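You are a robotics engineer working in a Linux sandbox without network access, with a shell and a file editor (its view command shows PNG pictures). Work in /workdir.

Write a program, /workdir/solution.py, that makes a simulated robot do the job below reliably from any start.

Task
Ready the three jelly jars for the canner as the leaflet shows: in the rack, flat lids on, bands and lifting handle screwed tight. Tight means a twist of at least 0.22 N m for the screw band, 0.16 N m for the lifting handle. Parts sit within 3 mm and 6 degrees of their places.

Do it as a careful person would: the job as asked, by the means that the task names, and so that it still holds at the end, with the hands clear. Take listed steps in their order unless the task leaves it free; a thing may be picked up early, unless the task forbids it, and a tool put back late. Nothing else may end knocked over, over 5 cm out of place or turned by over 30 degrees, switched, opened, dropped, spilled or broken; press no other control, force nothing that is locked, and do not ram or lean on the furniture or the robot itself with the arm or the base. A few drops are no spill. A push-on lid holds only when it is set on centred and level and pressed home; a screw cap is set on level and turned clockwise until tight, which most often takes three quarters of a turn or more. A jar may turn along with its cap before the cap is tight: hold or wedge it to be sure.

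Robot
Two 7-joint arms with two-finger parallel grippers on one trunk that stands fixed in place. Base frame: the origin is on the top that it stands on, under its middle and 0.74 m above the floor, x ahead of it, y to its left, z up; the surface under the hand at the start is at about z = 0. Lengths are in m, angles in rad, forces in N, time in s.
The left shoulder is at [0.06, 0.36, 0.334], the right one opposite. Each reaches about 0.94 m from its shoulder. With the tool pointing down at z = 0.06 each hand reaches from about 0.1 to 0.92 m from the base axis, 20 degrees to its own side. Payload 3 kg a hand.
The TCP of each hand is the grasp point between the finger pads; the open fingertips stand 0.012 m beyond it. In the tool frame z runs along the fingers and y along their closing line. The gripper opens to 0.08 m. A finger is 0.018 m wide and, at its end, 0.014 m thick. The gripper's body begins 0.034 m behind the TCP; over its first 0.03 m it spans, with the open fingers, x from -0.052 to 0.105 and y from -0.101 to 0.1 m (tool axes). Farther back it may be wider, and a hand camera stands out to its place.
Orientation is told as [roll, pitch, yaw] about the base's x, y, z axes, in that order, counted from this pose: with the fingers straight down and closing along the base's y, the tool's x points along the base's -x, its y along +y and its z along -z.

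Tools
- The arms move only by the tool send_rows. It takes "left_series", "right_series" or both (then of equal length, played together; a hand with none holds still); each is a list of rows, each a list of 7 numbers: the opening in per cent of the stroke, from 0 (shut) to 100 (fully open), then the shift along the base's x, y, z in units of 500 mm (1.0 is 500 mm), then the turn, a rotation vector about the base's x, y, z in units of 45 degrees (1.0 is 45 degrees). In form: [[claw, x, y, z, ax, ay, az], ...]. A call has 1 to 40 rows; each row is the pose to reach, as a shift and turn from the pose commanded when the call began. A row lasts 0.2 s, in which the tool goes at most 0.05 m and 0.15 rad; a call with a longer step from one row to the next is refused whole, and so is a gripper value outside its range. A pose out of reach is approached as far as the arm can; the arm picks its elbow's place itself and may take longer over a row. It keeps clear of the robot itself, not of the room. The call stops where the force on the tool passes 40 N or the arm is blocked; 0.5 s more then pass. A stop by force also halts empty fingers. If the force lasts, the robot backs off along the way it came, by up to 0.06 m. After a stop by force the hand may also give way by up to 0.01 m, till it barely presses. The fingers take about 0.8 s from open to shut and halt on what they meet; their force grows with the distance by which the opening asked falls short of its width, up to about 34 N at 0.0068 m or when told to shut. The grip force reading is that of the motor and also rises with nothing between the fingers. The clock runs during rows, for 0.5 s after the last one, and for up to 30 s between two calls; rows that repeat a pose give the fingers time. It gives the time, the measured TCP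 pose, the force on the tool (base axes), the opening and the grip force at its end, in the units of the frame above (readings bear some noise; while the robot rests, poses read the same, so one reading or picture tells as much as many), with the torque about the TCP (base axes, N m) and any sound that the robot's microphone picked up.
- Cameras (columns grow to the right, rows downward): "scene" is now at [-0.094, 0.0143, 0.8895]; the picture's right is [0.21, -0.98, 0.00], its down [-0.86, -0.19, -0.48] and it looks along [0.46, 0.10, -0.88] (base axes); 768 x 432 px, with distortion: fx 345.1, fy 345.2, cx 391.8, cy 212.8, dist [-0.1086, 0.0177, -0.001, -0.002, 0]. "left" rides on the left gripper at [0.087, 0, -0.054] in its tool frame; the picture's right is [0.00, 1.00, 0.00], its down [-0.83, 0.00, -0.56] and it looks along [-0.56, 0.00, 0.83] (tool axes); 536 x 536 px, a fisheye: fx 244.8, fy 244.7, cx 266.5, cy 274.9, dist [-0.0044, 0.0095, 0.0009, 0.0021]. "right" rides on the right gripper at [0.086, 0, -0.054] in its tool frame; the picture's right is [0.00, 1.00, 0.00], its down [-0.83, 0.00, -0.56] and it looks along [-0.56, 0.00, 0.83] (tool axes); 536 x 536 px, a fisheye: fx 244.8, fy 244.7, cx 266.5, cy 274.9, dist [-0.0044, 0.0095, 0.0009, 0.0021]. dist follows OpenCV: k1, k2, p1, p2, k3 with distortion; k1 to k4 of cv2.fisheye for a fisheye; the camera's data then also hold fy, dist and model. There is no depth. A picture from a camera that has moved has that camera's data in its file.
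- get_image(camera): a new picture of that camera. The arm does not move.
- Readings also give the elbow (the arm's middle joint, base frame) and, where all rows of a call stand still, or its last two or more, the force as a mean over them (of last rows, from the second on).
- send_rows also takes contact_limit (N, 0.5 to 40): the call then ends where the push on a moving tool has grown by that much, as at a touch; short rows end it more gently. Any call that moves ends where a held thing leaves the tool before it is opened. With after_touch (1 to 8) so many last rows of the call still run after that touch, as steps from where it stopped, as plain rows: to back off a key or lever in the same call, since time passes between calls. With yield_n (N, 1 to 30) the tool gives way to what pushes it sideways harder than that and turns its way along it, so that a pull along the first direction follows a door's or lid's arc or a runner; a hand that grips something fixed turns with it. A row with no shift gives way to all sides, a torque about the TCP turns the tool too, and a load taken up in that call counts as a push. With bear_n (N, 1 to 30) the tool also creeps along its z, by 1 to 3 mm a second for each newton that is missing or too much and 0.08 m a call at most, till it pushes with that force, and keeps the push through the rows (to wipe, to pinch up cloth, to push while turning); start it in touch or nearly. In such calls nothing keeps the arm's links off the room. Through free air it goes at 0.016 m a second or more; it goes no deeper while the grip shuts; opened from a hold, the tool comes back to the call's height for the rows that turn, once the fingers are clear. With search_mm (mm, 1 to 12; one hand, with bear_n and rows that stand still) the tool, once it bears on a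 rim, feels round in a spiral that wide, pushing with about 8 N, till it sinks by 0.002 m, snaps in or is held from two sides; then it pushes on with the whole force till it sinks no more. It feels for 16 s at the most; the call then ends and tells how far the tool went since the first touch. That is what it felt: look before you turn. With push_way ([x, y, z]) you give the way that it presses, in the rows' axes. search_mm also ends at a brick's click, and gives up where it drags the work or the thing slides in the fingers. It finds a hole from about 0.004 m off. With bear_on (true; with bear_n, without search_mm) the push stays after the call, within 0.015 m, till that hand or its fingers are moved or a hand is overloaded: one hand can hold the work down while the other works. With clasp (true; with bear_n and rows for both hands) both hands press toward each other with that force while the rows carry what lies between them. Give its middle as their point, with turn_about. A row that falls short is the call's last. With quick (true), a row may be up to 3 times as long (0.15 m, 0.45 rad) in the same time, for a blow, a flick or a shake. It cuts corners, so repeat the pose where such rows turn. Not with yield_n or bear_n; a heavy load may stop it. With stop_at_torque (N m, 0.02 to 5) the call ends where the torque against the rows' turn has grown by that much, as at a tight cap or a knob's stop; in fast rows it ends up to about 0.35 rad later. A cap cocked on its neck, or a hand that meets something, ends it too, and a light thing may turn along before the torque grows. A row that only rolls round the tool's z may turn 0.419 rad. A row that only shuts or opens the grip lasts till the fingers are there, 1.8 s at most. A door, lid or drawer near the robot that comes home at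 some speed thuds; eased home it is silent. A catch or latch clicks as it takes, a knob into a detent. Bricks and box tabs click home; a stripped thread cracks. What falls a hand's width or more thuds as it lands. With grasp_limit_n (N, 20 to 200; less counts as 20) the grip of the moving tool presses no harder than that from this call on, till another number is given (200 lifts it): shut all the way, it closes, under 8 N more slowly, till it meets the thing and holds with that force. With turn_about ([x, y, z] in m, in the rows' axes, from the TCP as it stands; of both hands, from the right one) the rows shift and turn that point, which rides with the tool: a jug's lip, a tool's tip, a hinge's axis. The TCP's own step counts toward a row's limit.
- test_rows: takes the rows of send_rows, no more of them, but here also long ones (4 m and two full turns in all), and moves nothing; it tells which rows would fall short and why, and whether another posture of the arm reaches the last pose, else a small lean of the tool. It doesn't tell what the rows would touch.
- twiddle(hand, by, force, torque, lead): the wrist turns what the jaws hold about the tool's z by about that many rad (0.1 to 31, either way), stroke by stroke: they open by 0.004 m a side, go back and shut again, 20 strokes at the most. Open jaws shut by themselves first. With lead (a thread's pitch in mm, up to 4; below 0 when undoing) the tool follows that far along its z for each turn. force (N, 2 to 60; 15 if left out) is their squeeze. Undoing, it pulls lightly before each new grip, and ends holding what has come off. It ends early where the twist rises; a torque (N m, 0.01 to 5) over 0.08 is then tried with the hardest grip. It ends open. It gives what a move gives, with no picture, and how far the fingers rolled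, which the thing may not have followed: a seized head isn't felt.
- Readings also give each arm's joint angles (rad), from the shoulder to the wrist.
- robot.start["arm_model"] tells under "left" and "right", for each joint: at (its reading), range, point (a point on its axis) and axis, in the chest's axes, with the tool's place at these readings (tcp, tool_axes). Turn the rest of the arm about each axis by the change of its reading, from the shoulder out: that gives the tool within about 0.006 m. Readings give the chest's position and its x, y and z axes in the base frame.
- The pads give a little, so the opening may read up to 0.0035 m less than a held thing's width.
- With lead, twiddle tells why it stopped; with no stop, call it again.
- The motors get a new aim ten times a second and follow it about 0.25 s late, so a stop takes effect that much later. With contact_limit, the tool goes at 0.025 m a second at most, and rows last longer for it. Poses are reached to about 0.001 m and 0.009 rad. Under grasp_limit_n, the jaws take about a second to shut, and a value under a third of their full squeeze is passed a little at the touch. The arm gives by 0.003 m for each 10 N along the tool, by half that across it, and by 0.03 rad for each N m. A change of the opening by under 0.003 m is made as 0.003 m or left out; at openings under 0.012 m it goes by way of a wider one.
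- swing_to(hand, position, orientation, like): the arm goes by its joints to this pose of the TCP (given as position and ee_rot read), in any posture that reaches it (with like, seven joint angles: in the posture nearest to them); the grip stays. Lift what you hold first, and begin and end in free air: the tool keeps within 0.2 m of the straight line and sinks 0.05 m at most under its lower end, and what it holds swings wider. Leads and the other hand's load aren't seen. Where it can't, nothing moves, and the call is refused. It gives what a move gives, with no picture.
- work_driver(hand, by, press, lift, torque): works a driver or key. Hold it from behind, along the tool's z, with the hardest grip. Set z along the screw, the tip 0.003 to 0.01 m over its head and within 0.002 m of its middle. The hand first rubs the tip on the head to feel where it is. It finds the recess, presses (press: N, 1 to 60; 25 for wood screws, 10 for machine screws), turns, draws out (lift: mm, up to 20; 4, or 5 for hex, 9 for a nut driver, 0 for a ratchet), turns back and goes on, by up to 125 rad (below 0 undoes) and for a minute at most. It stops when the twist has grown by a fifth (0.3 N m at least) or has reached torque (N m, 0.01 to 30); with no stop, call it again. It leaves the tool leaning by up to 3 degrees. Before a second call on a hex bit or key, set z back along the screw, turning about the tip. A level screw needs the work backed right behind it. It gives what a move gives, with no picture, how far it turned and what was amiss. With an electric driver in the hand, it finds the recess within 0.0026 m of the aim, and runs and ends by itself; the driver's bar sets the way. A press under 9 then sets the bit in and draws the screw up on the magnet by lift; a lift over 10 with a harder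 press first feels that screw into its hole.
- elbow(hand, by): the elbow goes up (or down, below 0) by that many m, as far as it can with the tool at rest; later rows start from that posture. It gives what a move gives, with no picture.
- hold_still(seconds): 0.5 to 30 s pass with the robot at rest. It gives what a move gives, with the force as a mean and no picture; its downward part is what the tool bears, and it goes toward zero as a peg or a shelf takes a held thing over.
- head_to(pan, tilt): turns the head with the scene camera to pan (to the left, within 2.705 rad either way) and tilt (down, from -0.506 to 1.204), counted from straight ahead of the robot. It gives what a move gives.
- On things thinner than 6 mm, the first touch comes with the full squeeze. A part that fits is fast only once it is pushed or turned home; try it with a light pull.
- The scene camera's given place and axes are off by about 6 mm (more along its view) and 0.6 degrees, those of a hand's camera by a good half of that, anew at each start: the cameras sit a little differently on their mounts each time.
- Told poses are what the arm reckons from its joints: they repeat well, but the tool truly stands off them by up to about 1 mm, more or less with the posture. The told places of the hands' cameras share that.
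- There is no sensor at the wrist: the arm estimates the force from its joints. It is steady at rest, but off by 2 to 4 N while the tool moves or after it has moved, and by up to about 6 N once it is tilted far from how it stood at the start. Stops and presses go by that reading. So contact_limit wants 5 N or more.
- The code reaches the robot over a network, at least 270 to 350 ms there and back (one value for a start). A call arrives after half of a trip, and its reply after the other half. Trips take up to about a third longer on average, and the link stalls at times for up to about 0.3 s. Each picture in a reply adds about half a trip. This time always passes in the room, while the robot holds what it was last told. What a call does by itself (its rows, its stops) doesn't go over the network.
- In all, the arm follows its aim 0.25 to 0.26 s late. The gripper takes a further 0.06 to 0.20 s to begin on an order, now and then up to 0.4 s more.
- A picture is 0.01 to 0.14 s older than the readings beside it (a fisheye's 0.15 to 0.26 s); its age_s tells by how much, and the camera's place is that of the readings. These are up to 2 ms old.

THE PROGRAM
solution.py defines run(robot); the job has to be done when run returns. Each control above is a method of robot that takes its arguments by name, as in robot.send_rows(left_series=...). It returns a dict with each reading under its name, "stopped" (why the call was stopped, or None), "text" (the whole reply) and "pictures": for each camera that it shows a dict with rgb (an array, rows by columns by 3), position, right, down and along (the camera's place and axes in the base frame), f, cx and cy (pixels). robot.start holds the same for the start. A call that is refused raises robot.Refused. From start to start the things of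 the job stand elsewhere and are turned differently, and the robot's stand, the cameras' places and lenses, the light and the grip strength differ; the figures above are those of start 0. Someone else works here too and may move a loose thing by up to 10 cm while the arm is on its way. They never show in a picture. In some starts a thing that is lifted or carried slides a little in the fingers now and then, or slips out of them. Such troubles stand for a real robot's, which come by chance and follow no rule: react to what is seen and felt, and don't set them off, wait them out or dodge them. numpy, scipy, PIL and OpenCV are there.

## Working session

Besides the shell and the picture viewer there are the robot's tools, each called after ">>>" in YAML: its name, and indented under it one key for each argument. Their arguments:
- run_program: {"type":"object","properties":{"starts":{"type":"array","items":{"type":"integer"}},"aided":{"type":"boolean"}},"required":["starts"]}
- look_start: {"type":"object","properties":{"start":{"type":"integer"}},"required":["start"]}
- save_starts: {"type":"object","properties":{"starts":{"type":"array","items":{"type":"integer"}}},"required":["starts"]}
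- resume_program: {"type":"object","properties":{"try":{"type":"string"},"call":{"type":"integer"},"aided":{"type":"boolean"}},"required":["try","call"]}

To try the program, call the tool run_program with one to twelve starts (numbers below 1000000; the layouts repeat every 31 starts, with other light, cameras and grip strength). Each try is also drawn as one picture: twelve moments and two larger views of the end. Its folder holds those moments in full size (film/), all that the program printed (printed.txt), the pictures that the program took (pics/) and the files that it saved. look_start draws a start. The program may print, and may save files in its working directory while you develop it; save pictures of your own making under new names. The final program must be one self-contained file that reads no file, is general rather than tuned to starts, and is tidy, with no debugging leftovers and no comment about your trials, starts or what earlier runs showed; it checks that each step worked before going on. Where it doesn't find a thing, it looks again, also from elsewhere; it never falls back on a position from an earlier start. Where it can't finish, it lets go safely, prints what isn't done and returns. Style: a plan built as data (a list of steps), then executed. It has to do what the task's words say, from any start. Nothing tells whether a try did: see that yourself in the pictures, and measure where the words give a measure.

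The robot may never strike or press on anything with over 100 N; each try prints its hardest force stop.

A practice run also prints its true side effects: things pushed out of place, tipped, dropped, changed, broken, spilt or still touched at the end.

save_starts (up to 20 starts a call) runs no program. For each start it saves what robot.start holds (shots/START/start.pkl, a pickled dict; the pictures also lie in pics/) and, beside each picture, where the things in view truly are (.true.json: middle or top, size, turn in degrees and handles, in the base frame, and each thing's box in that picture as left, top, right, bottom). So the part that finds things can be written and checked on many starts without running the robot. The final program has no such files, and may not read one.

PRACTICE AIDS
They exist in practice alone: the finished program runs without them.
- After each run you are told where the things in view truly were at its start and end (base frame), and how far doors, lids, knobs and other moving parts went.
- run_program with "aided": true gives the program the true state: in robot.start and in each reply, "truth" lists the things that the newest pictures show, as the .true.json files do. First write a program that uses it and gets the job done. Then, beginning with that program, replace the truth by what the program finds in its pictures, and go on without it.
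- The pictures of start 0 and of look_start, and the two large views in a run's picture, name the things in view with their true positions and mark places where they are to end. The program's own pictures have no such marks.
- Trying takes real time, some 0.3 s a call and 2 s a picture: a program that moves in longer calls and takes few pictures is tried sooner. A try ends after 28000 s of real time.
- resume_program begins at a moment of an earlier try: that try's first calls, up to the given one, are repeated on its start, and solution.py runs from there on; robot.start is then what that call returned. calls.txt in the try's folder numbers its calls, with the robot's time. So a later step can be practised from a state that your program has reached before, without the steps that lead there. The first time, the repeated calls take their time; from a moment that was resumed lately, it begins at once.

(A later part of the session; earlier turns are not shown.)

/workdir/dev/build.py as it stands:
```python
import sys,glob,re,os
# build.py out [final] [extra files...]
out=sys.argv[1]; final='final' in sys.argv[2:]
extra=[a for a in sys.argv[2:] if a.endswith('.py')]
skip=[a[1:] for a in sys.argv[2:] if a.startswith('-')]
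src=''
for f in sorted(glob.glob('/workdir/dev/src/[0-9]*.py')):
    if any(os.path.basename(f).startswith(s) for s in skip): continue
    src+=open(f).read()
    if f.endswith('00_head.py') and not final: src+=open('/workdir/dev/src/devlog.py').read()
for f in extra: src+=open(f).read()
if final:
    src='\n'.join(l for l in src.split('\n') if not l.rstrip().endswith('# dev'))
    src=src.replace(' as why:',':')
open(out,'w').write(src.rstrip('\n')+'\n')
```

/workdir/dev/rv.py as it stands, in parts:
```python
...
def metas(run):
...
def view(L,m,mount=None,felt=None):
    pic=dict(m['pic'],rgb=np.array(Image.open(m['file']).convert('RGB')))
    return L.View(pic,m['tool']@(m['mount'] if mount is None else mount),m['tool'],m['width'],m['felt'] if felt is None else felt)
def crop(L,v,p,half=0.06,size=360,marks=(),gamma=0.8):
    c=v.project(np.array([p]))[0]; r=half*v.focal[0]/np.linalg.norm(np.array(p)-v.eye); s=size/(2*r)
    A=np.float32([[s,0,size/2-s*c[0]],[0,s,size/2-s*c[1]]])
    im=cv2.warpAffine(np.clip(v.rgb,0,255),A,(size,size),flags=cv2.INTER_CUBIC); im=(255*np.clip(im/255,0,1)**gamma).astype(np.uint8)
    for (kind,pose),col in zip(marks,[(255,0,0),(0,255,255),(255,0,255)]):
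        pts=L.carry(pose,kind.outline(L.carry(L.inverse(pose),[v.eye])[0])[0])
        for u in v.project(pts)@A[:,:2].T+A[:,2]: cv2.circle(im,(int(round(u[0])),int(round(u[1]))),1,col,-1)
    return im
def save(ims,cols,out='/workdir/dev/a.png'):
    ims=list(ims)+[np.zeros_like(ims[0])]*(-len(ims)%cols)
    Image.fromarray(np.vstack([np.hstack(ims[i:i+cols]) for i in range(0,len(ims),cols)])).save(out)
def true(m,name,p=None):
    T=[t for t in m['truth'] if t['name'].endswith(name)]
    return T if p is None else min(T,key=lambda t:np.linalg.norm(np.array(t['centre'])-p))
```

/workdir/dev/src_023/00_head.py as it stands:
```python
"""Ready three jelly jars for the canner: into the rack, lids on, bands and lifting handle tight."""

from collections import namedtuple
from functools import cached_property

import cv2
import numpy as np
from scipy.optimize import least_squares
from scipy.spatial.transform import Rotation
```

```bash
cd /workdir; cat dev/src/30_camera.py dev/src/32_fit.py
```

```text
# --------------------------------------------------------------------------- cameras

def camera_pose(picture):
    axes = np.transpose([picture["right"], picture["down"], picture["along"]])
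    return frame(picture["position"], Rotation.from_matrix(axes).as_matrix())


def sample(image, pixels):
    """Values of an image between its pixels."""
    flat = np.asarray(pixels, np.float32).reshape(-1, 2)
    padded = np.pad(flat, ((0, -len(flat) % 512 or 512), (0, 0))).reshape(-1, 512, 2)
    values = cv2.remap(image, padded, None, cv2.INTER_LINEAR, borderMode=cv2.BORDER_REPLICATE)
    return values.reshape(-1, *image.shape[2:])[:len(flat)].reshape(*np.shape(pixels)[:-1], *image.shape[2:])


def blur(image, sigma):
    return cv2.GaussianBlur(np.asarray(image, np.float32), (0, 0), sigma)


def ramp(value, low, high):
    return np.clip((value - low) / (high - low), 0.0, 1.0)


def chroma_of(rgb):
    light = np.log(blur(rgb, 0.8) + 6.0)
    return light[..., (0, 2)] - light[..., 1:2]


class View:
    """A picture with its lens and pose, its colours sorted by material, and what the gripper hides."""

    def __init__(self, picture, pose=None, tool=None, opening=STROKE, felt=None):
        self.pose = camera_pose(picture) if pose is None else pose
        self.tool = tool
        self.focal = np.array([picture["f"], picture["fy"]])
        self.middle = np.array([picture["cx"], picture["cy"]])
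        self.dist, self.fisheye = np.asarray(picture["dist"], float), picture["model"] == "fisheye"
        self.rgb = blur(picture["rgb"], 0.7)
        self.free = self.free_mask(opening)
        self.felt = self.felt_colour() if felt is None else felt
        self.rgb *= np.exp(np.insert(FELT_CHROMA - self.felt, 1, 0.0)).astype(np.float32)

    @property
    def eye(self):
        return self.pose[:3, 3]

    def project(self, points):
        """Pixels of points in the base frame; those behind the lens fall outside the picture."""
        local, k = (points - self.eye) @ self.pose[:3, :3], self.dist
        if self.fisheye:
            off = np.hypot(local[..., 0], local[..., 1]) + 1e-12
            angle = np.arctan2(off, local[..., 2])
            bent = angle * np.polyval([*k[::-1], 1.0], angle ** 2)
            return local[..., :2] * (bent / off)[..., None] * self.focal + self.middle
        x, y = np.moveaxis(local[..., :2] / np.maximum(local[..., 2:], 1e-6), -1, 0)
        r2 = x * x + y * y
        gain = np.polyval([k[4], k[1], k[0], 1.0], r2)
        flat = np.stack([x * gain + 2 * k[2] * x * y + k[3] * (r2 + 2 * x * x),
                         y * gain + k[2] * (r2 + 2 * y * y) + 2 * k[3] * x * y], -1)
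        return np.clip(flat, -9.0, 9.0) * self.focal + self.middle

    def free_mask(self, opening):
        """One where the picture shows the room, zero at its rim and on the gripper."""
        free = np.zeros(self.rgb.shape[:2], np.uint8)
        if self.fisheye:
            cv2.circle(free, tuple(np.round(self.middle).astype(int).tolist()), len(free) // 2 - 10, 1, -1)
        else:
            free[:] = 1
        if self.tool is not None:
            parts = [grid((-0.032, 0.033), (y, y + 0.025), (-0.1, -0.033)) for y in np.arange(-0.15, 0.15, 0.025)]
            for side in (-1.0, 1.0):
                inner = opening / 2.0 - 0.001
                parts += [grid((-0.01, 0.01), side * (inner + np.array([0.0, 0.017])), (-0.012, 0.013)),
                          grid((-0.012, 0.012), side * (inner + np.array([0.004, 0.028])), (-0.034, -0.008))]
            for part in parts:
                cv2.fillConvexPoly(free, cv2.convexHull(self.project(carry(self.tool, part)).astype(np.int32)), 0)
        return cv2.erode(free, np.ones((7, 7), np.uint8), borderValue=0).astype(np.float32)

    def felt_colour(self):
        """Red and blue against green on the table's felt, the greenest thing in view."""
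        pixels = self.project(grid(np.linspace(0.15, 0.55, 30), np.linspace(-0.5, 0.5, 70), (0.0,)))
        table = sample(chroma_of(self.rgb), pixels)[sample(self.free, pixels) > 0.5]
        return np.median(table[table[:, 0] < np.percentile(table[:, 0], 20) + 0.08], 0)

    @cached_property
    def maps(self):
        """For each material a map from 0 to 1, and the logarithm of the brightness."""
        red, blue = np.moveaxis(chroma_of(self.rgb) - np.float32(FELT_CHROMA), -1, 0)
        felt = 1.0 - ramp(red, 0.07, 0.17)
        jelly = ramp(red, 0.42, 0.7) * ramp(red + blue, 0.45, 0.7)
        gold = np.maximum(ramp(-blue, 0.35, 0.6) * ramp(-red - blue, -0.1, 0.15),
                          ramp(self.rgb[..., 1], 190.0, 220.0) * ramp(-red - blue, -0.15, 0.0))
        grey = ramp(red + blue, 0.1, 0.25) * ramp(blue - 0.25 * red, -0.16, -0.04) * (1.0 - ramp(red, 0.4, 0.55))
        wood = ramp(red, 0.15, 0.3) * ramp(0.25 * red - blue, 0.1, 0.22) * (1.0 - np.maximum(jelly, gold))
        plain = np.maximum(grey, 1.0 - np.max([felt, jelly, gold, wood], 0))
        light = np.log(blur(self.rgb[..., 1], 0.8) + 6.0)
        usual = np.average(light, weights=felt * self.free + 1e-6)
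        dark = grey * (1.0 - ramp(light - usual, 0.3, 0.7))
        return {"felt": felt, "jelly": jelly, "gold": gold, "grey": grey, "wood": wood, "plain": plain, "dark": dark,
                "light": light}

    def cover(self, points):
        """Leaves out the part of the picture that a thing with these points takes up."""
        cv2.fillConvexPoly(self.free, cv2.convexHull(self.project(points).astype(np.int32)), 0.0)

    def read(self, name, points):
        """A map's values at points in the base frame, and whether the picture shows them."""
        pixels = self.project(points)
        return sample(self.maps[name], pixels), sample(self.free, pixels)


def seen(views, name, points):
    """A map's mean over the views that show each point; zero where none does."""
    values, shown = np.swapaxes([view.read(name, points) for view in views], 0, 1)
    return (values * shown).sum(0) / np.maximum(shown.sum(0), 0.5)


def sheet(low, high, height, step):
    """A level grid of points, as an image whose rows go along x and whose columns go along y."""
    xs, ys = np.arange(low[0], high[0], step), np.arange(low[1], high[1], step)
    return grid(xs, ys, (height,)).reshape(len(xs), len(ys), 3)


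def ring_mean(image, inner, outer, step):
    """Around each point of a sheet, the mean between two radii."""
    span = np.arange(-int(outer / step), int(outer / step) + 1) * step
    radius = np.hypot(span[:, None], span)
    kernel = ((radius >= inner) & (radius <= outer)).astype(np.float32)
    return cv2.filter2D(np.asarray(image, np.float32), -1, kernel / kernel.sum(), borderType=cv2.BORDER_CONSTANT)


def peaks(score, points, count, apart, least=-np.inf):
    """The points with the highest scores, no two of them close together."""
    score, points, found = score.ravel().copy(), points.reshape(-1, 3), []
    while len(found) < count and score.max(initial=-np.inf) > least:
        found.append(points[np.argmax(score)])
        score[np.linalg.norm(points - found[-1], axis=1) < apart] = -np.inf
    return found


# --------------------------------------------------------------------------- fitting outlines

def circle_edge(radius, height, facing=1.0, count=48):
    """Points of a circle about z, with the way (out or in) in which the seen surface ends."""
    return ring(radius, height, count), ring(facing, 0.0, count)


def join(*edges):
    return tuple(np.vstack(part) for part in zip(*edges))


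def part_of(edge, keep):
    return edge[0][keep], edge[1][keep]


def silhouette(profile, eye, spacing=0.003):
    """Outline of a turned shape (radius and height, from the bottom up) as seen from a point."""
    profile = np.asarray(profile, float)
    start, end = profile[:-1], profile[1:]
    normal = unit((end - start)[:, ::-1] * (1.0, -1.0))
    cosine = (np.sum(normal * start, 1) - normal[:, 1] * eye[2]) / (normal[:, 0] * np.hypot(*eye[:2]) + 1e-12)
    limit = np.arccos(np.clip(cosine, -1.0, 1.0))
    share = lambda length: (np.arange(round(length / spacing)) + 0.5)[:, None] / max(round(length / spacing), 1)
    rows = []
    for k in range(len(start)):
        if abs(cosine[k]) < 1.0:
            a, b = np.r_[start[k], limit[k], normal[k]], np.r_[end[k], limit[k], normal[k]]
            rows.append(a + share(np.linalg.norm(b - a)) * (b - a))
        if k:
            a, b = np.r_[start[k], limit[k - 1], normal[k - 1]], np.r_[start[k], limit[k], normal[k]]
            rows.append(a + share(start[k, 0] * abs(limit[k] - limit[k - 1])) * (b - a))
    rows = np.vstack(rows)
    radius, height, angle, out, up = np.vstack([rows, rows * (1, 1, -1, 1, 1)]).T
    way = np.stack([np.cos(angle + np.arctan2(eye[1], eye[0])), np.sin(angle + np.arctan2(eye[1], eye[0])), 0 * angle], -1)
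    points, rough = way * radius[:, None] + height[:, None] * Z, way * out[:, None] + up[:, None] * Z
    sight, around = unit(eye - points), np.cross(Z, way)
    across = np.cross(around, sight)
    on_face = np.abs(np.sum(rough * sight, 1)) < 1e-6
    normals = unit(np.where(on_face[:, None], rough, across * np.sign(np.sum(across * rough, 1))[:, None]))
    ray = points[:, None] + sight[:, None] * np.linspace(-0.05, 0.05, 26)[:, None]
    inside = np.hypot(ray[..., 0], ray[..., 1]) < np.interp(ray[..., 2], profile[:, 1], profile[:, 0]) - 0.0005
    return points[~inside.any(1)], normals[~inside.any(1)]


def hidden(points, eye, solids):
    """Which points lie behind one of the solids."""
    if not len(points):
        return np.zeros(0, bool)
    depth = np.linspace(0.0, 1.0, 25)[1:, None] ** 2
    return clearance(points[:, None] + (eye - points)[:, None] * depth, solids, most=0.002) < 0.0


def free_motions(pose, shifts=(X, Y, Z), turns=None):
    """The small motions that a fit may use, about the pose's own origin; it may tip unless told otherwise."""
    turns = pose[:3, :2].T if turns is None else turns
    return np.array([[*way, 0, 0, 0] for way in shifts] + [[0, 0, 0, *(25.0 * np.asarray(way))] for way in turns], float)


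def sliding(pose):
    return free_motions(pose, (X, Y), ())


def tipping(pose):
    return free_motions(pose, (X, Y))


def moved(pose, change):
    return frame(pose[:3, 3] + change[:3], nudge(change)[:3, :3] @ pose[:3, :3])


def find_edges(view, shape, pose, reach, hiders):
    """For the outline points that a view shows: points, pixels, pixel normals, offsets to edges, strengths."""
    points, normals = shape.outline(carry(inverse(pose), [view.eye])[0])
    points, normals = carry(pose, points), normals @ pose[:3, :3].T
    keep = (sample(view.free, view.project(points)) > 0.5) & ~hidden(points, view.eye, hiders)
    points, normals = points[keep], normals[keep]
    pixels = view.project(points)
    across = unit(view.project(points + 1e-4 * normals) - pixels)
    span = max(reach * view.focal[0] / np.linalg.norm(pose[:3, 3] - view.eye), 1.5)
    offsets = np.arange(-np.ceil(span) - 1.5, np.ceil(span) + 2.0, 0.5)
    line = sample(view.rgb, pixels[:, None] + offsets[:, None] * across[:, None])
    strength, offsets = shape.contrast(line[:, :-4], line[:, 4:]), offsets[2:-2]
    crest = (strength[:, 1:-1] >= strength[:, :-2]) & (strength[:, 1:-1] > strength[:, 2:])
    worth = np.maximum(strength[:, 1:-1], 0.0) ** 0.5 * crest * np.exp(-0.7 * (offsets[1:-1] / span) ** 2)
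    rows, best = np.arange(len(points)), np.argmax(worth, 1) + 1
    before, top, after = (strength[rows, best + k] for k in (-1, 0, 1))
    fine = np.clip(0.25 * (before - after) / np.minimum(before - 2.0 * top + after, -1e-9), -0.25, 0.25)
    return points, pixels, across, offsets[best] + fine, np.clip(top, 0.0, 1.0) * (worth[rows, best - 1] > 0.0)


def fit(views, shape, pose, reaches=(0.008, 0.005, 0.003, 0.002, 0.0015), motions=free_motions, hiders=()):
    """Moves a shape onto the edges in the views. Gives its pose and the share of its outline that fits."""
    for reach in reaches:
        ways, slopes, offsets, weights = motions(pose), [], [], []
        for view in views:
            points, pixels, across, offset, strength = find_edges(view, shape, pose, reach, hiders)
            steps = ways[:, None, :3] + np.cross(ways[:, None, 3:], points - pose[:3, 3])
            slopes.append(np.sum((view.project(points + 1e-5 * steps) - pixels) * across, -1).T / 1e-5)
            offsets.append(offset)
            weights.append(strength)
        slopes, offsets, weights = np.vstack(slopes), np.concatenate(offsets), np.concatenate(weights)
        change = np.zeros(len(ways))
        for slack in 250.0 * reach * np.array([3.0, 2.0, 1.5, 1.2, 1.2]):
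            weight = weights / (1.0 + ((offsets - slopes @ change) / max(slack, 0.6)) ** 2)
            normal = (slopes.T * weight) @ slopes + np.eye(len(ways)) / 0.002 ** 2
            change = np.linalg.solve(normal, (slopes.T * weight) @ offsets)
        pose = moved(pose, change @ ways)
    return pose, agreement(views, shape, pose, hiders)


def agreement(views, shape, pose, hiders=()):
    """The share of a shape's outline that lies on edges, which glare may swell; low where little of it shows."""
    total, count = 0.0, 0
    for view in views:
        offsets, strengths = find_edges(view, shape, pose, 0.0015, hiders)[3:]
        total += max(strengths @ np.exp(-0.5 * ((offsets - swell) / 0.9) ** 2) for swell in (0.0, 0.5, 1.0))
        count += len(offsets)
    return total / max(count, 25)


def best_fit(views, shape, poses, keep=3, **options):
    """The best fit from several first guesses."""
    rough = sorted((fit(views, shape, pose, (0.009, 0.006, 0.004), **options) for pose in poses), key=lambda f: -f[1])
    return max((fit(views, shape, pose, (0.004, 0.003, 0.002, 0.0015), **options) for pose, _ in rough[:keep]),
               key=lambda f: f[1])


def slide_onto(views, shape, pose, hiders=()):
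    """Fits a shape that can only have slid sideways, from farther off if it doesn't fit well nearby."""
    near = fit(views, shape, pose, (0.005, 0.003, 0.002, 0.0015), sliding, hiders)
    if near[1] > 0.7:
        return near
    wide = best_fit(views, shape, shifted(pose, ring(0.007, 0.0, 6)), motions=sliding, hiders=hiders)
    return wide if wide[1] > near[1] + 0.08 else near


def step_of(weights, full, floor=12.0):
    """Contrast: how far a mix of red, green and blue falls from inside to outside, against the brightness."""
    return lambda inner, outer: (inner - outer) @ np.float32(weights) / (full * ((inner + outer).mean(-1) / 2.0 + floor))


def any_step(inner, outer):
    """Contrast of any change in brightness or, counting more, in colour."""
    change = np.log((inner + 8.0) / (outer + 8.0))
    light = change.mean(-1)
    return np.sqrt(np.minimum(light ** 2, 0.05 + 0.1 * light ** 2) + 8.0 * np.var(change, -1)) / 0.2
```

```bash
cd /workdir; cat dev/src/10_geometry.py dev/src/20_arm.py dev/rv.py dev/x_tight.py
```

```text
# --------------------------------------------------------------------------- geometry

X, Y, Z = np.eye(3)
TOOL_DOWN = np.diag([-1.0, 1.0, -1.0])


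def unit(v):
    v = np.asarray(v, float)
    return v / (np.linalg.norm(v, axis=-1, keepdims=True) + 1e-12)


def angle_between(a, b):
    return np.arccos(np.clip(np.sum(unit(a) * unit(b), -1), -1.0, 1.0))


def frame(position=(0.0, 0.0, 0.0), axes=np.eye(3)):
    """Homogeneous transform(s) from a position and a matrix whose columns are the axes."""
    position, axes = np.asarray(position, float), np.asarray(axes, float)
    out = np.zeros(np.broadcast_shapes(position.shape[:-1], axes.shape[:-2]) + (4, 4))
    out[..., :3, :3], out[..., :3, 3], out[..., 3, 3] = axes, position, 1.0
    return out


def inverse(pose):
    back = np.swapaxes(pose[..., :3, :3], -1, -2)
    return frame(-(back @ pose[..., :3, 3:])[..., 0], back)


def carry(pose, points):
    """Points (n, 3) of a frame, or of a stack of frames, in the parent frame."""
    return np.asarray(points, float) @ np.swapaxes(pose[..., :3, :3], -1, -2) + pose[..., None, :3, 3]


def spin(axis, angle, through=(0.0, 0.0, 0.0)):
    """Transform(s) that turn by angle about the line through a point along a unit axis."""
    x, y, z = axis
    cross = np.array([[0.0, -z, y], [z, 0.0, -x], [-y, x, 0.0]])
    angle = np.asarray(angle, float)[..., None, None]
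    axes = np.eye(3) + np.sin(angle) * cross + (1.0 - np.cos(angle)) * (cross @ cross)
    through = np.asarray(through, float)
    return frame(through - axes @ through, axes)


def shifted(pose, by):
    return frame(by) @ pose


def level_pose(x, y, yaw):
    return shifted(spin(Z, yaw), (x, y, 0.0))


def along(position, axis):
    """The frame at a position whose z is the given axis, turned as little as possible."""
    axis = unit(axis)
    hinge = np.cross(Z, axis)
    hinge = unit(hinge) if np.linalg.norm(hinge) > 1e-9 else X
    return shifted(spin(hinge, angle_between(Z, axis)), position)


def facing(pose, y):
    """The same place and z axis, with the y axis as near as may be to the given direction."""
    x = np.cross(y, pose[:3, 2])
    x = unit(x) if np.linalg.norm(x) > 1e-6 else pose[:3, 0]
    return frame(pose[:3, 3], np.stack([x, np.cross(pose[:3, 2], x), pose[:3, 2]], -1))


def backed(poses, by):
    """Tool pose(s) drawn back along the fingers."""
    return poses @ frame(-by * Z)


def tilt_of(poses):
    return angle_between(poses[..., :3, 2], Z)


def twist(start, goal):
    """Shift and rotation vector, in the parent's axes, that lead from one pose to another."""
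    return goal[:3, 3] - start[:3, 3], Rotation.from_matrix(goal[:3, :3] @ start[:3, :3].T).as_rotvec()


def nudge(change):
    """The transform of six numbers: a shift and a rotation vector."""
    return frame(change[:3], Rotation.from_rotvec(change[3:]).as_matrix())


def ring(radius, height, count):
    angle = np.linspace(0.0, 2.0 * np.pi, count, endpoint=False)
    return np.stack([radius * np.cos(angle), radius * np.sin(angle), np.full(count, height)], -1)


def circle(count):
    return np.linspace(-np.pi, np.pi, count, endpoint=False)


def grid(*axes):
    return np.stack(np.meshgrid(*axes, indexing="ij"), -1).reshape(-1, len(axes))


class Solid:
    """A box (three half sizes) or a cylinder along z (radius and half height), with rounded edges."""

    def __init__(self, pose, half, rounding=0.0):
        self.pose, self.half, self.rounding = pose, np.asarray(half, float), rounding
        self.bound = np.linalg.norm(self.half) + rounding

    def distance(self, points):
        local = np.abs((points - self.pose[:3, 3]) @ self.pose[:3, :3])
        if len(self.half) == 2:
            local = np.stack([np.hypot(local[..., 0], local[..., 1]), local[..., 2]], -1)
        local = local - self.half
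        outside = np.sqrt(np.sum(np.maximum(local, 0.0) ** 2, -1))
        return outside + np.minimum(local.max(-1), 0.0) - self.rounding


def block(low, high):
    low, high = np.asarray(low, float), np.asarray(high, float)
    return Solid(frame((low + high) / 2.0), (high - low) / 2.0)


def capsule(a, b, radius):
    return Solid(along((a + b) / 2.0, b - a), (0.0, np.linalg.norm(b - a) / 2.0), radius)


def swollen(solids, by):
    return [Solid(solid.pose, solid.half, solid.rounding + by) for solid in solids]


def clearance(points, solids, radii=0.0, most=0.08):
    """Least distance (up to most) of each set of balls, points[..., ball, xyz], from the solids."""
    least = np.full(points.shape[:-2], most)
    if least.size:
        flat = points.reshape(-1, 3)
        low, high = flat.min(0), flat.max(0)
        reach = most + np.max(radii)
        for solid in solids:
            centre = solid.pose[:3, 3]
            if np.linalg.norm(centre - np.clip(centre, low, high)) < solid.bound + reach:
                least = np.minimum(least, (solid.distance(points) - radii).min(-1))
    return least


# --------------------------------------------------------------------------- the arm's model

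def turn_between(axis, a, b):
    """Angle about a unit axis that takes the vector(s) a to b."""
    return np.arctan2(np.cross(a, b) @ axis, np.sum(a * b, -1) - (a @ axis) * (b @ axis))


def two_turns(outer, inner, a, b):
    """Both angle pairs about two square axes, inner first, that take a to b (nan where none does)."""
    on_outer, on_inner = b @ outer, a @ inner
    rest = np.sum(a * a, -1) - on_outer ** 2 - on_inner ** 2
    side = np.sqrt(np.where(rest >= 0.0, rest, np.nan)) * np.array([[1.0], [-1.0]])
    middle = on_outer[:, None] * outer + on_inner[:, None] * inner + side[..., None] * np.cross(outer, inner)
    return turn_between(outer, middle, b).ravel(), turn_between(inner, a, middle).ravel()


def hand_points(opening):
    """Points on the fingers and on the gripper's body with its camera (tool frame), and a margin for each."""
    fingers = [(x, side * (opening / 2.0 + out), z)
               for z, thick in ((0.012, 0.014), (0.0, 0.015), (-0.012, 0.02), (-0.024, 0.027))
               for x in (-0.009, 0.0, 0.009) for out in (0.0, thick) for side in (-1.0, 1.0)]
    across = np.linspace(-0.1, 0.1, 11)
    body = np.vstack([grid((-0.028, 0.0, 0.028), across, (-0.036,)), grid((-0.031, 0.031), across, (-0.065, -0.1)),
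                      grid((-0.051,), (-0.025, 0.0, 0.025), (-0.048, -0.07, -0.095)),
                      grid((0.055, 0.08, 0.103), (-0.018, 0.0, 0.018), (-0.036, -0.08))])
    return np.vstack([fingers, body]), np.repeat([0.0, 0.004], [len(fingers), len(body)])


class Chain:
    """Kinematics of one arm, with balls that cover its links."""

    def __init__(self, model, chest):
        axis, point = unit(model["axis"]), np.array(model["point"]) + chest
        tool = frame(np.array(model["tcp"]) + chest, Rotation.from_matrix(np.transpose(model["tool_axes"])).as_matrix())
        for j in range(6, -1, -1):
            back = spin(axis[j], -model["at"][j], point[j])
            axis[j + 1:], point[j + 1:], tool = axis[j + 1:] @ back[:3, :3].T, carry(back, point[j + 1:]), back @ tool
        self.axis, self.point, self.tool = axis, point, tool
        self.low, self.high = np.array(model["range"]).T
        self.shoulder, upper, elbow, self.wrist = point[0], point[2], point[3], point[5]
        fore = self.wrist + axis[4] * ((elbow - self.wrist) @ axis[4])
        flange, palm = carry(tool, [(0.0, 0.0, -0.27), (0.0, 0.0, -0.12)])
        self.bones = [(2, (self.shoulder + upper) / 2.0, upper, 0.065),
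                      (3, elbow - 0.06 * axis[3], elbow + 0.06 * axis[3], 0.065),
                      (4, fore + 0.15 * (self.wrist - fore), fore + 0.75 * (self.wrist - fore), 0.065),
                      (4, self.wrist - 0.07 * axis[5], self.wrist + 0.07 * axis[5], 0.055),
                      (6, flange, palm, 0.047)]
        self.radii = np.repeat([bone[3] for bone in self.bones], 4)

    def links(self, q):
        poses = [spin(self.axis[0], q[..., 0], self.point[0])]
        for j in range(1, 7):
            poses.append(poses[-1] @ spin(self.axis[j], q[..., j], self.point[j]))
        return poses

    def place(self, q):
        """Tool pose(s) and the centres of the links' balls at the joint angles q."""
        links = self.links(q)
        balls = [carry(links[j], np.linspace(a, b, 4)) for j, a, b, _ in self.bones]
        return links[6] @ self.tool, np.concatenate(balls, -2)

    def column(self):
        """The fixed foot and the shoulder."""
        foot = self.shoulder * (1.0, 1.0, 0.0)
        return [block(foot + (-0.15, -0.09, 0.0), foot + (0.0, 0.09, 0.13)),
                Solid(frame(foot), (0.07, 0.2)),
                capsule(foot + 0.26 * Z, self.shoulder, 0.1)]

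    def solids(self, q):
        """The whole arm as an obstacle."""
        tool, balls = self.place(q)
        limbs = [capsule(balls[4 * i], balls[4 * i + 3], bone[3]) for i, bone in enumerate(self.bones)]
        hand = [Solid(tool @ frame((0.0, 0.0, -0.045)), (0.032, 0.1, 0.057)),
                Solid(tool @ frame((0.026, 0.0, -0.065)), (0.08, 0.025, 0.032))]
        return self.column() + limbs + hand

    def margin(self, q):
        return np.minimum(q - self.low, self.high - q).min(-1)

    def slopes(self, q):
        """Tool pose(s), and how the tool shifts and turns with each joint."""
        links = np.stack(self.links(q), -3)
        tool, turned = links[..., 6, :, :] @ self.tool, links[..., :3, :3]
        axes, pivots = (turned @ self.axis[..., None])[..., 0], (turned @ self.point[..., None])[..., 0]
        levers = tool[..., None, :3, 3] - pivots - links[..., :3, 3]
        return tool, np.swapaxes(np.concatenate([np.cross(axes, levers), axes], -1), -1, -2)

    def agility(self, q):
        """Near zero in postures from which the tool cannot move every way."""
        return np.linalg.svd(self.slopes(q)[1], compute_uv=False)[..., -1]

    def follow(self, q, pose):
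        """The posture in which rows leave the arm at a nearby pose, moving its joints least; None if out of reach."""
        start = q
        for _ in range(6):
            tool, slopes = self.slopes(q)
            miss = np.concatenate(twist(tool, pose))
            if np.linalg.norm(miss) < 0.001:
                return q if np.linalg.norm(q - start) < 0.8 else None
            q = q + np.linalg.pinv(slopes, 0.005) @ miss
        return None

    def postures(self, poses, last=None):
        """All postures that reach the poses, for a set of angles of the last joint: (pose index, q)."""
        axis, point = self.axis, self.point
        if last is None:
            last = np.linspace(self.low[6] + 0.12, self.high[6] - 0.12, 48)
        last = np.broadcast_to(last, (len(poses), np.shape(last)[-1]))
        index, q7 = np.repeat(np.arange(len(poses)), last.shape[1]), last.ravel()
        sixth = (poses @ inverse(self.tool))[index] @ spin(axis[6], -q7, point[6])
        shoulder = carry(inverse(sixth), [self.shoulder])[:, 0] - self.wrist
        upper, fore = self.shoulder - point[3], self.wrist - point[3]
        cosine = (upper @ upper + fore @ fore - np.sum(shoulder ** 2, -1)) / (
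            2.0 * np.linalg.norm(upper) * np.linalg.norm(fore))
        q4 = turn_between(axis[3], fore, upper) - np.arccos(np.where(np.abs(cosine) < 1.0, cosine, np.nan))
        q4 = np.mod(q4, 2.0 * np.pi)
        keep = (q4 > self.low[3]) & (q4 < self.high[3])
        index, q4, q7, sixth, shoulder = index[keep], q4[keep], q7[keep], sixth[keep], shoulder[keep]
        bent = carry(spin(axis[3], -q4, point[3]), [self.shoulder])[:, 0] - self.wrist
        q5, q6 = two_turns(axis[4], axis[5], shoulder, bent)
        index, q4, q7, sixth = np.tile(index, 2), np.tile(q4, 2), np.tile(q7, 2), np.tile(sixth, (2, 1, 1))
        third = (sixth @ spin(axis[5], -q6) @ spin(axis[4], -q5) @ spin(axis[3], -q4))[:, :3, :3]
        q1, q2 = two_turns(axis[0], axis[1], np.tile(axis[2], (len(third), 1)), third @ axis[2])
        rest = (spin(axis[1], -q2) @ spin(axis[0], -q1))[:, :3, :3] @ np.tile(third, (2, 1, 1))
        q3 = turn_between(axis[2], axis[1], rest @ axis[1])
        q = np.stack([q1, q2, q3, *(np.tile(v, 2) for v in (q4, q5, q6, q7))], -1)
        keep = self.margin(q) > 0.0
        return np.tile(index, 2)[keep], q[keep]


"""views of a run"""
import sys,glob,pickle,os; sys.path.insert(0,'/workdir/dev')
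import numpy as np, cv2
from PIL import Image
def metas(run):
    d='/workdir/runs/'+run; M=[]
    with open(d+'/views.pkl','rb') as f:
        while True:
            try: M.append(pickle.load(f))
            except EOFError: break
    P=[p for p in sorted(glob.glob(d+'/pics/*.png'),key=lambda p:int(os.path.basename(p).split('_')[0])) if 'scene' not in p and not os.path.basename(p).startswith('000')]
    assert len(P)==len(M),(len(P),len(M))
    for m,p in zip(M,P): m['file']=p
    return {m['n']:m for m in M}
def view(L,m,mount=None,felt=None):
    pic=dict(m['pic'],rgb=np.array(Image.open(m['file']).convert('RGB')))
    return L.View(pic,m['tool']@(m['mount'] if mount is None else mount),m['tool'],m['width'],m['felt'] if felt is None else felt)
def crop(L,v,p,half=0.06,size=360,marks=(),gamma=0.8):
    c=v.project(np.array([p]))[0]; r=half*v.focal[0]/np.linalg.norm(np.array(p)-v.eye); s=size/(2*r)
    A=np.float32([[s,0,size/2-s*c[0]],[0,s,size/2-s*c[1]]])
    im=cv2.warpAffine(np.clip(v.rgb,0,255),A,(size,size),flags=cv2.INTER_CUBIC); im=(255*np.clip(im/255,0,1)**gamma).astype(np.uint8)
    for (kind,pose),col in zip(marks,[(255,0,0),(0,255,255),(255,0,255)]):
        pts=L.carry(pose,kind.outline(L.carry(L.inverse(pose),[v.eye])[0])[0])
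        for u in v.project(pts)@A[:,:2].T+A[:,2]: cv2.circle(im,(int(round(u[0])),int(round(u[1]))),1,col,-1)
    return im
def save(ims,cols,out='/workdir/dev/a.png'):
    ims=list(ims)+[np.zeros_like(ims[0])]*(-len(ims)%cols)
    Image.fromarray(np.vstack([np.hstack(ims[i:i+cols]) for i in range(0,len(ims),cols)])).save(out)
def true(m,name,p=None):
    T=[t for t in m['truth'] if t['name'].endswith(name)]
    return T if p is None else min(T,key=lambda t:np.linalg.norm(np.array(t['centre'])-p))

def run(robot):
    import glob
    first = pickle.load(open('/workdir/shots/1/start.pkl', 'rb'))
    r = robot.hold_still(seconds=0.5)
    robot = Spy(robot); robot.start = dict(first, **{k: v for k, v in r.items() if k != 'pictures'})
    job = Job(robot); w = job.world; left, right = job.hands
    with open('/workdir/runs/023_start1/views.pkl', 'rb') as f:
        while True:
            try: m = pickle.load(f)
            except EOFError: break
            if m['n'] > 150:
                h = job.hands[m['side'] == 'right']; h.mount, h.felt = m['mount'], m['felt']
    w.rack = level_pose(0.352, -0.11, 0.0); w.far, w.left = 0.73, 0.5
    w.leaflet = level_pose(0.64, -0.11, 0.0)
    for k in range(3):
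        for kind in (JAR, LID) + ((BAND,) if k == 0 else ()):
            t = Thing(kind, frame((*carry(w.rack, CUPS)[k, :2], kind.seat)), [], 1.0); t.place = k; w.things.append(t)
    right.opening = 0.07; job.hand = right; left.parked = True
    right.rise(0.07)
    job.tighten(BAND, 0)
    log("second time")
    job.tighten(BAND, 0)
```

```bash
cd /workdir; python3 dev/build.py dev/lib.py; cat > /tmp/v1.py <<'E'
import sys; sys.path.insert(0,'/workdir/dev')
from rv import *; import lib as L
ims=[]
for run in ('029_start41','029_start45','029_start35'):
    M=metas(run); ks=sorted(M)
    held=[k for k in ks if M[k]['held']=='handle']
    print(run,held,ks[-8:])
    for k in [held[-1]]+ks[-3:]:
        m=M[k]; v=view(L,m); r=true(m,'rack')
        p=np.array(r[0]['centre']) if r else np.array([0.355,0.2,0.02])
        ims.append(crop(L,v,p+[0,0,0.03],0.11,400))
save(ims,4)
E
python3 /tmp/v1.py
```

```text
029_start41 [335, 341, 347, 353, 359, 366, 389, 391, 393, 399, 405, 411, 417, 425, 446, 448, 450, 456, 462, 468, 474, 481, 504, 510, 516, 522, 528] [552, 554, 556, 559, 565, 567, 569, 572]
029_start45 [337] [330, 337, 344, 349, 408, 412, 414, 416]
029_start35 [401, 426, 432, 438, 444, 450, 457, 480, 486, 492, 498, 504, 512, 535, 541, 547, 553, 555, 557, 563, 572, 594, 600, 606] [600, 606, 613, 620, 674, 678, 680, 682]
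```

View /workdir/dev/a.png

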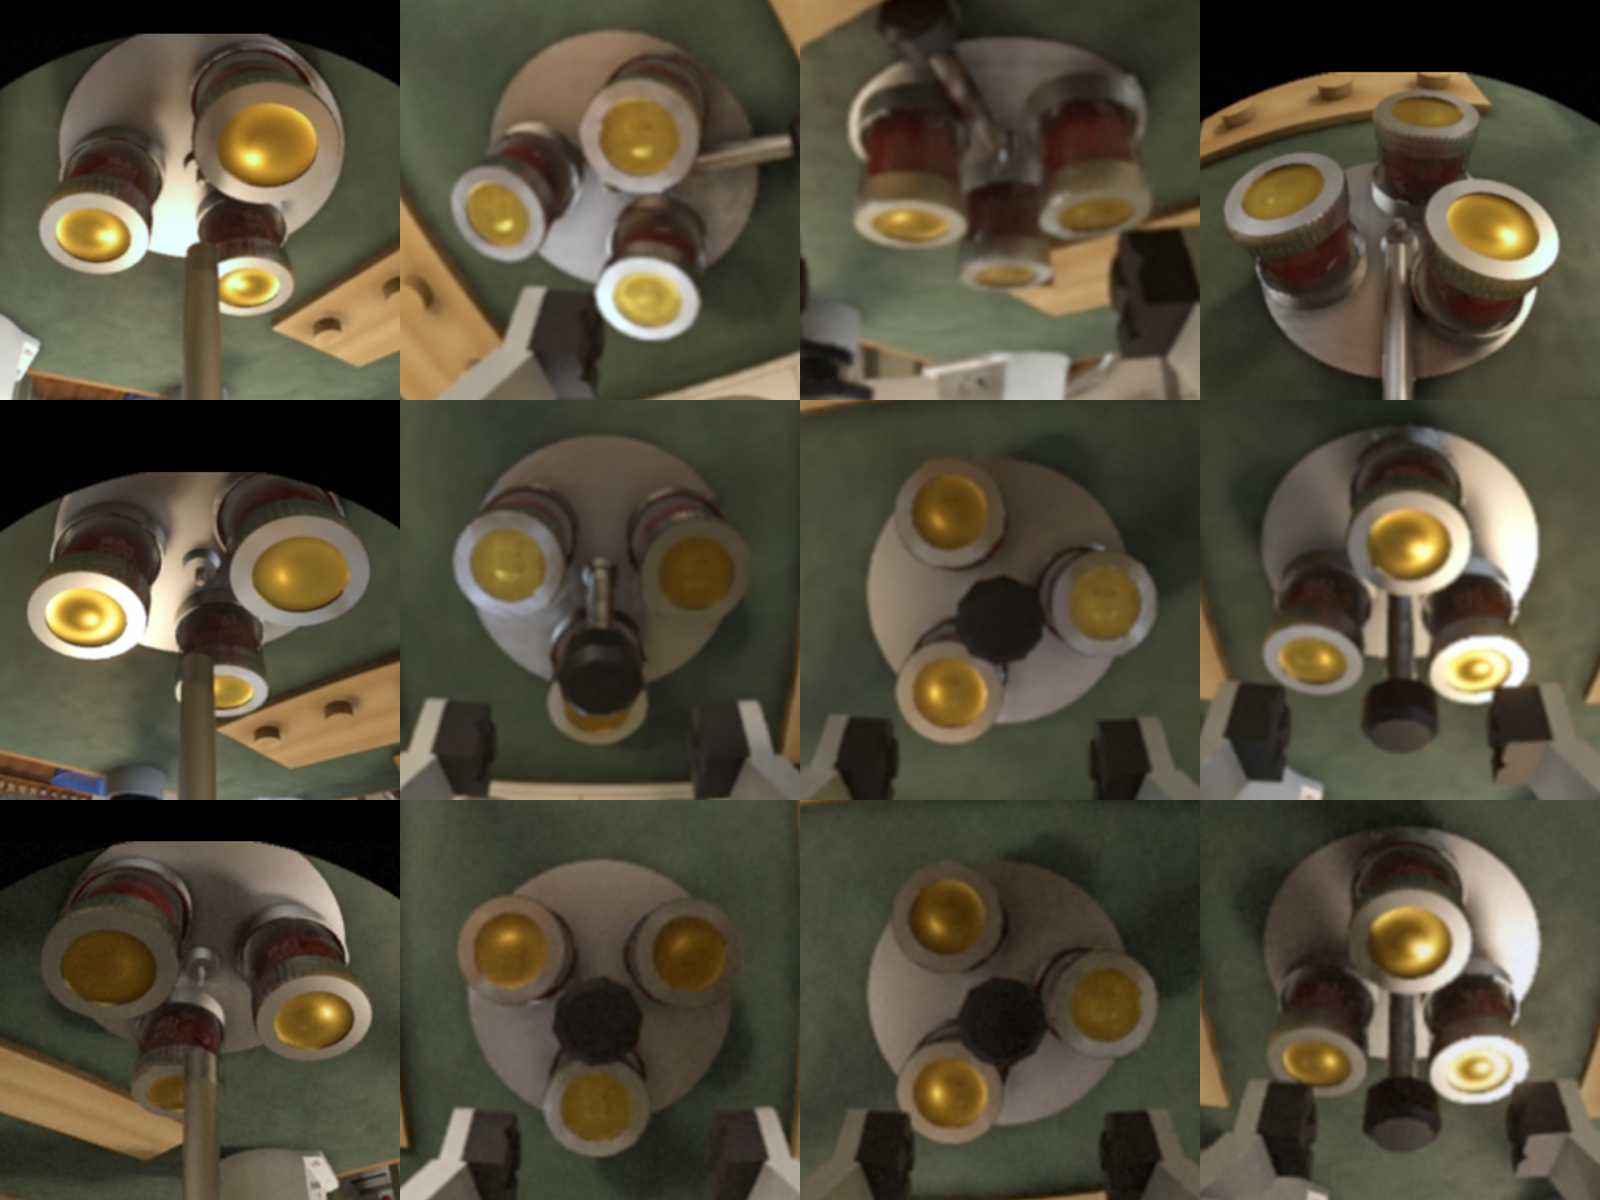

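```bash
cd /workdir; for s in 33 34 35 41 49; do echo "== $s"; grep -a -B1 -A2 "ERR handle over its place" runs/029_start$s/log.txt | grep -av "^--" | sed 's/ q \[.*\]//; s/, /,/g' | cut -c1-130 | head -20; done
```

```text
== 33
  #399 l 793.6 [0.358,0.203,0.1441] [-0.004,-1.187,-2.086] F [-0.1,-0.3,-0.4] Tz 0.04 w 0.0319 31.3 
       ERR handle over its place [-1.1  0.   0.5] tilt 0.1 true 2 [0.359,0.203,0.094] -45.0
  #400 l 797.7 [0.358,0.2038,0.1323] [-0.01,-1.185,-2.089] F [-2.3,1.2,0.6] Tz 0.17 w 0.0321 32.2 
     high 0.0067
  #405 l 804.3 [0.3557,0.1998,0.1437] [-0.009,-1.192,-2.087] F [-0.8,-0.5,-0.9] Tz 0.2 w 0.0321 31.4 
       ERR handle over its place [-0.6 -0.3  0.1] tilt 0.4 true 2 [0.356,0.2,0.094] -46.0
  #406 l 808.3 [0.356,0.1996,0.1358] [-0.01,-1.194,-2.086] F [-0.5,-0.1,8.1] Tz 0.09 w 0.0321 31.6 
     high 0.0102
  #411 l 814.8 [0.3604,0.2076,0.1435] [-0.009,-1.192,-2.088] F [0.1,0.9,-1.1] Tz 0.13 w 0.0321 31.9 
       ERR handle over its place [-0.9 -0.5 -0.1] tilt 0.4 true 2 [0.361,0.208,0.094] -46.0
  #412 l 818.9 [0.3604,0.2074,0.1354] [-0.012,-1.195,-2.086] F [-3.0,-1.0,5.7] Tz 0.38 w 0.0321 31.2 
     high 0.0098
  #417 l 825.4 [0.3537,0.1951,0.1434] [-0.009,-1.192,-2.087] F [-1.2,0.1,-0.1] Tz 0.34 w 0.0321 32.2 
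       ERR handle over its place [-0.6 -1.  -0.2] tilt 0.4 true 2 [0.354,0.196,0.094] -46.0
  #418 l 829.5 [0.3539,0.1951,0.1222] [-0.009,-1.192,-2.087] F [-0.1,-0.6,1.2] Tz 0.14 w 0.0321 31.8 
     high -0.0034
  #469 l 936.3 [0.3602,0.1994,0.1449] [0.0,-1.185,2.096] F [-1.4,-0.4,-1.0] Tz -0.34 w 0.0343 32.5 
       ERR handle over its place [-6.2 -4.4  0.1] tilt 0.1 true 9 [0.364,0.208,0.094] 30.0
  #470 l 940.3 [0.3599,0.1996,0.1221] [0.0,-1.185,2.096] F [-0.9,-0.3,-0.4] Tz -0.3 w 0.0343 31.6 
     high -0.0047
== 34
  #435 l 919.0 [0.3584,0.2051,0.1465] [0.012,-1.044,-2.363] F [0.5,1.4,0.6] Tz -0.03 w 0.0331 26.6 
       ERR handle over its place [-0.1 -0.9 -0.1] tilt 0.4 true 2 [0.354,0.201,0.094] -46.0
  #436 l 923.0 [0.3588,0.2047,0.1334] [0.012,-1.044,-2.363] F [2.0,0.0,1.6] Tz -0.28 w 0.0331 27.1 
     high 0.0048
== 35
  #428 l 917.4 [0.3581,0.1976,0.1434] [-0.002,-0.696,-2.616] F [0.6,0.9,1.0] Tz 0.03 w 0.033 33.6 
       ERR handle over its place [3.8 1.5 1.9] tilt 0.2 true 1 [0.354,0.196,0.092] -60.0
  #429 l 921.4 [0.3582,0.1978,0.1376] [0.002,-0.7,-2.62] F [0.1,1.8,7.0] Tz 0.11 w 0.033 34.1 
     high 0.0121
  #434 l 928.0 [0.353,0.1953,0.1439] [-0.003,-0.698,-2.616] F [0.1,0.3,2.1] Tz 0.06 w 0.033 33.8 
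       ERR handle over its place [3.6 2.2 2.4] tilt 0.1 true 1 [0.349,0.193,0.092] -60.0
  #435 l 932.0 [0.3524,0.1948,0.132] [-0.003,-0.698,-2.616] F [1.2,0.1,2.5] Tz 0.02 w 0.033 34.2 
     high 0.0065
  #440 l 938.4 [0.3603,0.1991,0.1435] [-0.003,-0.7,-2.616] F [0.6,0.7,2.4] Tz 0.08 w 0.033 34.6 
       ERR handle over its place [2.8 2.  2. ] tilt 0.2 true 1 [0.357,0.197,0.092] -60.0
  #441 l 942.4 [0.3612,0.1991,0.1313] [0.002,-0.698,-2.62] F [2.8,-0.3,3.0] Tz 0.06 w 0.033 34.0 
     high 0.0058
  #446 l 948.8 [0.3499,0.1927,0.144] [-0.005,-0.701,-2.616] F [0.7,-0.5,0.5] Tz -0.05 w 0.033 33.8 
       ERR handle over its place [3.4 1.6 2.5] tilt 0.3 true 2 [0.346,0.191,0.092] -60.0
  #447 l 952.8 [0.3489,0.1927,0.131] [-0.005,-0.701,-2.616] F [1.1,-0.6,2.4] Tz 0.05 w 0.033 33.8 
     high 0.0055
  #452 l 959.3 [0.3646,0.2016,0.1433] [-0.005,-0.702,-2.616] F [0.9,0.7,3.0] Tz 0.1 w 0.033 34.1 
       ERR handle over its place [3.  1.5 1.8] tilt 0.3 true 2 [0.361,0.2,0.092] -60.0
  #453 l 963.3 [0.3653,0.2018,0.1378] [-0.005,-0.702,-2.616] F [0.7,-0.4,6.8] Tz 0.03 w 0.033 34.2 
     high 0.0123
== 41
  #337 l 663.9 [0.357,0.1981,0.1428] [-0.002,-0.695,-2.616] F [-2.3,-0.6,2.9] Tz 0.05 w 0.0333 30.1 
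       ERR handle over its place [ 0.4  1.4 -0.1] tilt 0.2 true 1 [0.357,0.197,0.094] -61.0
  #338 l 667.9 [0.3568,0.198,0.1352] [-0.003,-0.697,-2.617] F [-2.0,0.1,8.0] Tz 0.18 w 0.0333 29.7 
     high 0.0103
  #343 l 674.3 [0.3533,0.196,0.1425] [0.009,-0.705,-2.623] F [-2.1,-0.7,3.1] Tz 0.22 w 0.0333 29.9 
       ERR handle over its place [0.4 1.7 0.6] tilt 0.6 true 2 [0.353,0.194,0.093] -61.0
  #344 l 678.3 [0.354,0.1961,0.1353] [0.007,-0.705,-2.623] F [-2.3,-1.3,7.3] Tz 0.15 w 0.0333 30.3 
     high 0.0104
  #349 l 684.7 [0.3617,0.2003,0.1431] [-0.004,-0.7,-2.616] F [-2.4,-0.7,2.2] Tz 0.06 w 0.0333 29.7 
       ERR handle over its place [0.8 1.5 0.2] tilt 0.2 true 1 [0.361,0.199,0.094] -61.0
  #350 l 688.7 [0.3621,0.2004,0.1353] [-0.006,-0.702,-2.616] F [-2.8,-0.9,7.0] Tz 0.21 w 0.0333 30.2 
     high 0.0104
  #355 l 695.1 [0.3501,0.1938,0.1429] [-0.005,-0.695,-2.618] F [-1.0,-0.5,2.8] Tz 0.1 w 0.0333 29.9 
       ERR handle over its place [ 0.4  1.2 -0. ] tilt 0.3 true 1 [0.35,0.193,0.094] -61.0
  #356 l 699.1 [0.3495,0.1935,0.1326] [-0.005,-0.695,-2.618] F [-1.4,-0.6,3.5] Tz 0.31 w 0.0333 29.7 
     high 0.0077
  #361 l 705.4 [0.3649,0.2029,0.1432] [-0.003,-0.695,-2.618] F [-1.8,-1.1,2.3] Tz 0.09 w 0.0333 29.4 
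       ERR handle over its place [0.2 1.2 0.3] tilt 0.2 true 1 [0.365,0.202,0.094] -61.0
  #362 l 709.4 [0.3656,0.2025,0.1314] [-0.003,-0.695,-2.618] F [-1.4,-1.0,1.8] Tz 0.09 w 0.0333 30.1 
     high 0.0065
== 49
  #362 l 719.6 [0.3548,-0.0129,0.1434] [0.0,-1.046,2.098] F [-0.1,2.5,4.2] Tz 0.01 w 0.033 43.7 
       ERR handle over its place [ 1.1 -2.4  0.4] tilt 0.1 true 1 [0.354,-0.011,0.094] -117.0
  #363 l 723.6 [0.3543,-0.0123,0.1357] [0.0,-1.048,2.097] F [0.9,3.0,5.1] Tz 0.1 w 0.033 44.6 
     high 0.0107
  #374 l 748.1 [0.3516,-0.0096,0.1431] [-0.003,-1.048,2.102] F [0.8,3.4,2.0] Tz 0.08 w 0.033 44.1 
       ERR handle over its place [ 0.9 -2.   0.1] tilt 0.1 true 1 [0.351,-0.008,0.094] -117.0
  #375 l 752.1 [0.3522,-0.0102,0.1356] [-0.003,-1.051,2.099] F [1.2,1.4,9.5] Tz 0.05 w 0.033 43.5 
     high 0.0106
  #386 l 776.7 [0.3565,-0.0173,0.1431] [0.0,-1.047,2.094] F [0.5,2.7,3.7] Tz 0.01 w 0.0328 44.1 
       ERR handle over its place [ 0.8 -2.7  0.1] tilt 0.0 true 1 [0.356,-0.015,0.094] -117.0
  #387 l 780.7 [0.3563,-0.0168,0.1344] [0.0,-1.051,2.096] F [0.5,3.9,5.7] Tz 0.14 w 0.0328 44.0 
     high 0.0094
  #398 l 805.4 [0.3498,-0.0053,0.1431] [-0.005,-1.047,2.102] F [1.8,3.0,2.4] Tz 0.25 w 0.0328 43.9 
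       ERR handle over its place [ 1.2 -2.7  1.1] tilt 0.1 true 1 [0.349,-0.003,0.093] -117.0
  #399 l 809.5 [0.3495,-0.0051,0.1314] [-0.005,-1.047,2.102] F [0.5,2.5,3.7] Tz 0.09 w 0.0328 44.2 
     high 0.0064
  #410 l 833.9 [0.3583,-0.0207,0.1425] [0.002,-1.054,2.087] F [1.5,2.9,2.0] Tz 0.12 w 0.0328 44.0 
       ERR handle over its place [ 1.3 -2.9  0.5] tilt 0.4 true 0 [0.357,-0.018,0.093] -118.0
  #411 l 837.9 [0.3587,-0.0207,0.1359] [0.002,-1.058,2.087] F [1.2,2.7,6.3] Tz 0.13 w 0.0328 44.2 
     high 0.0109
```

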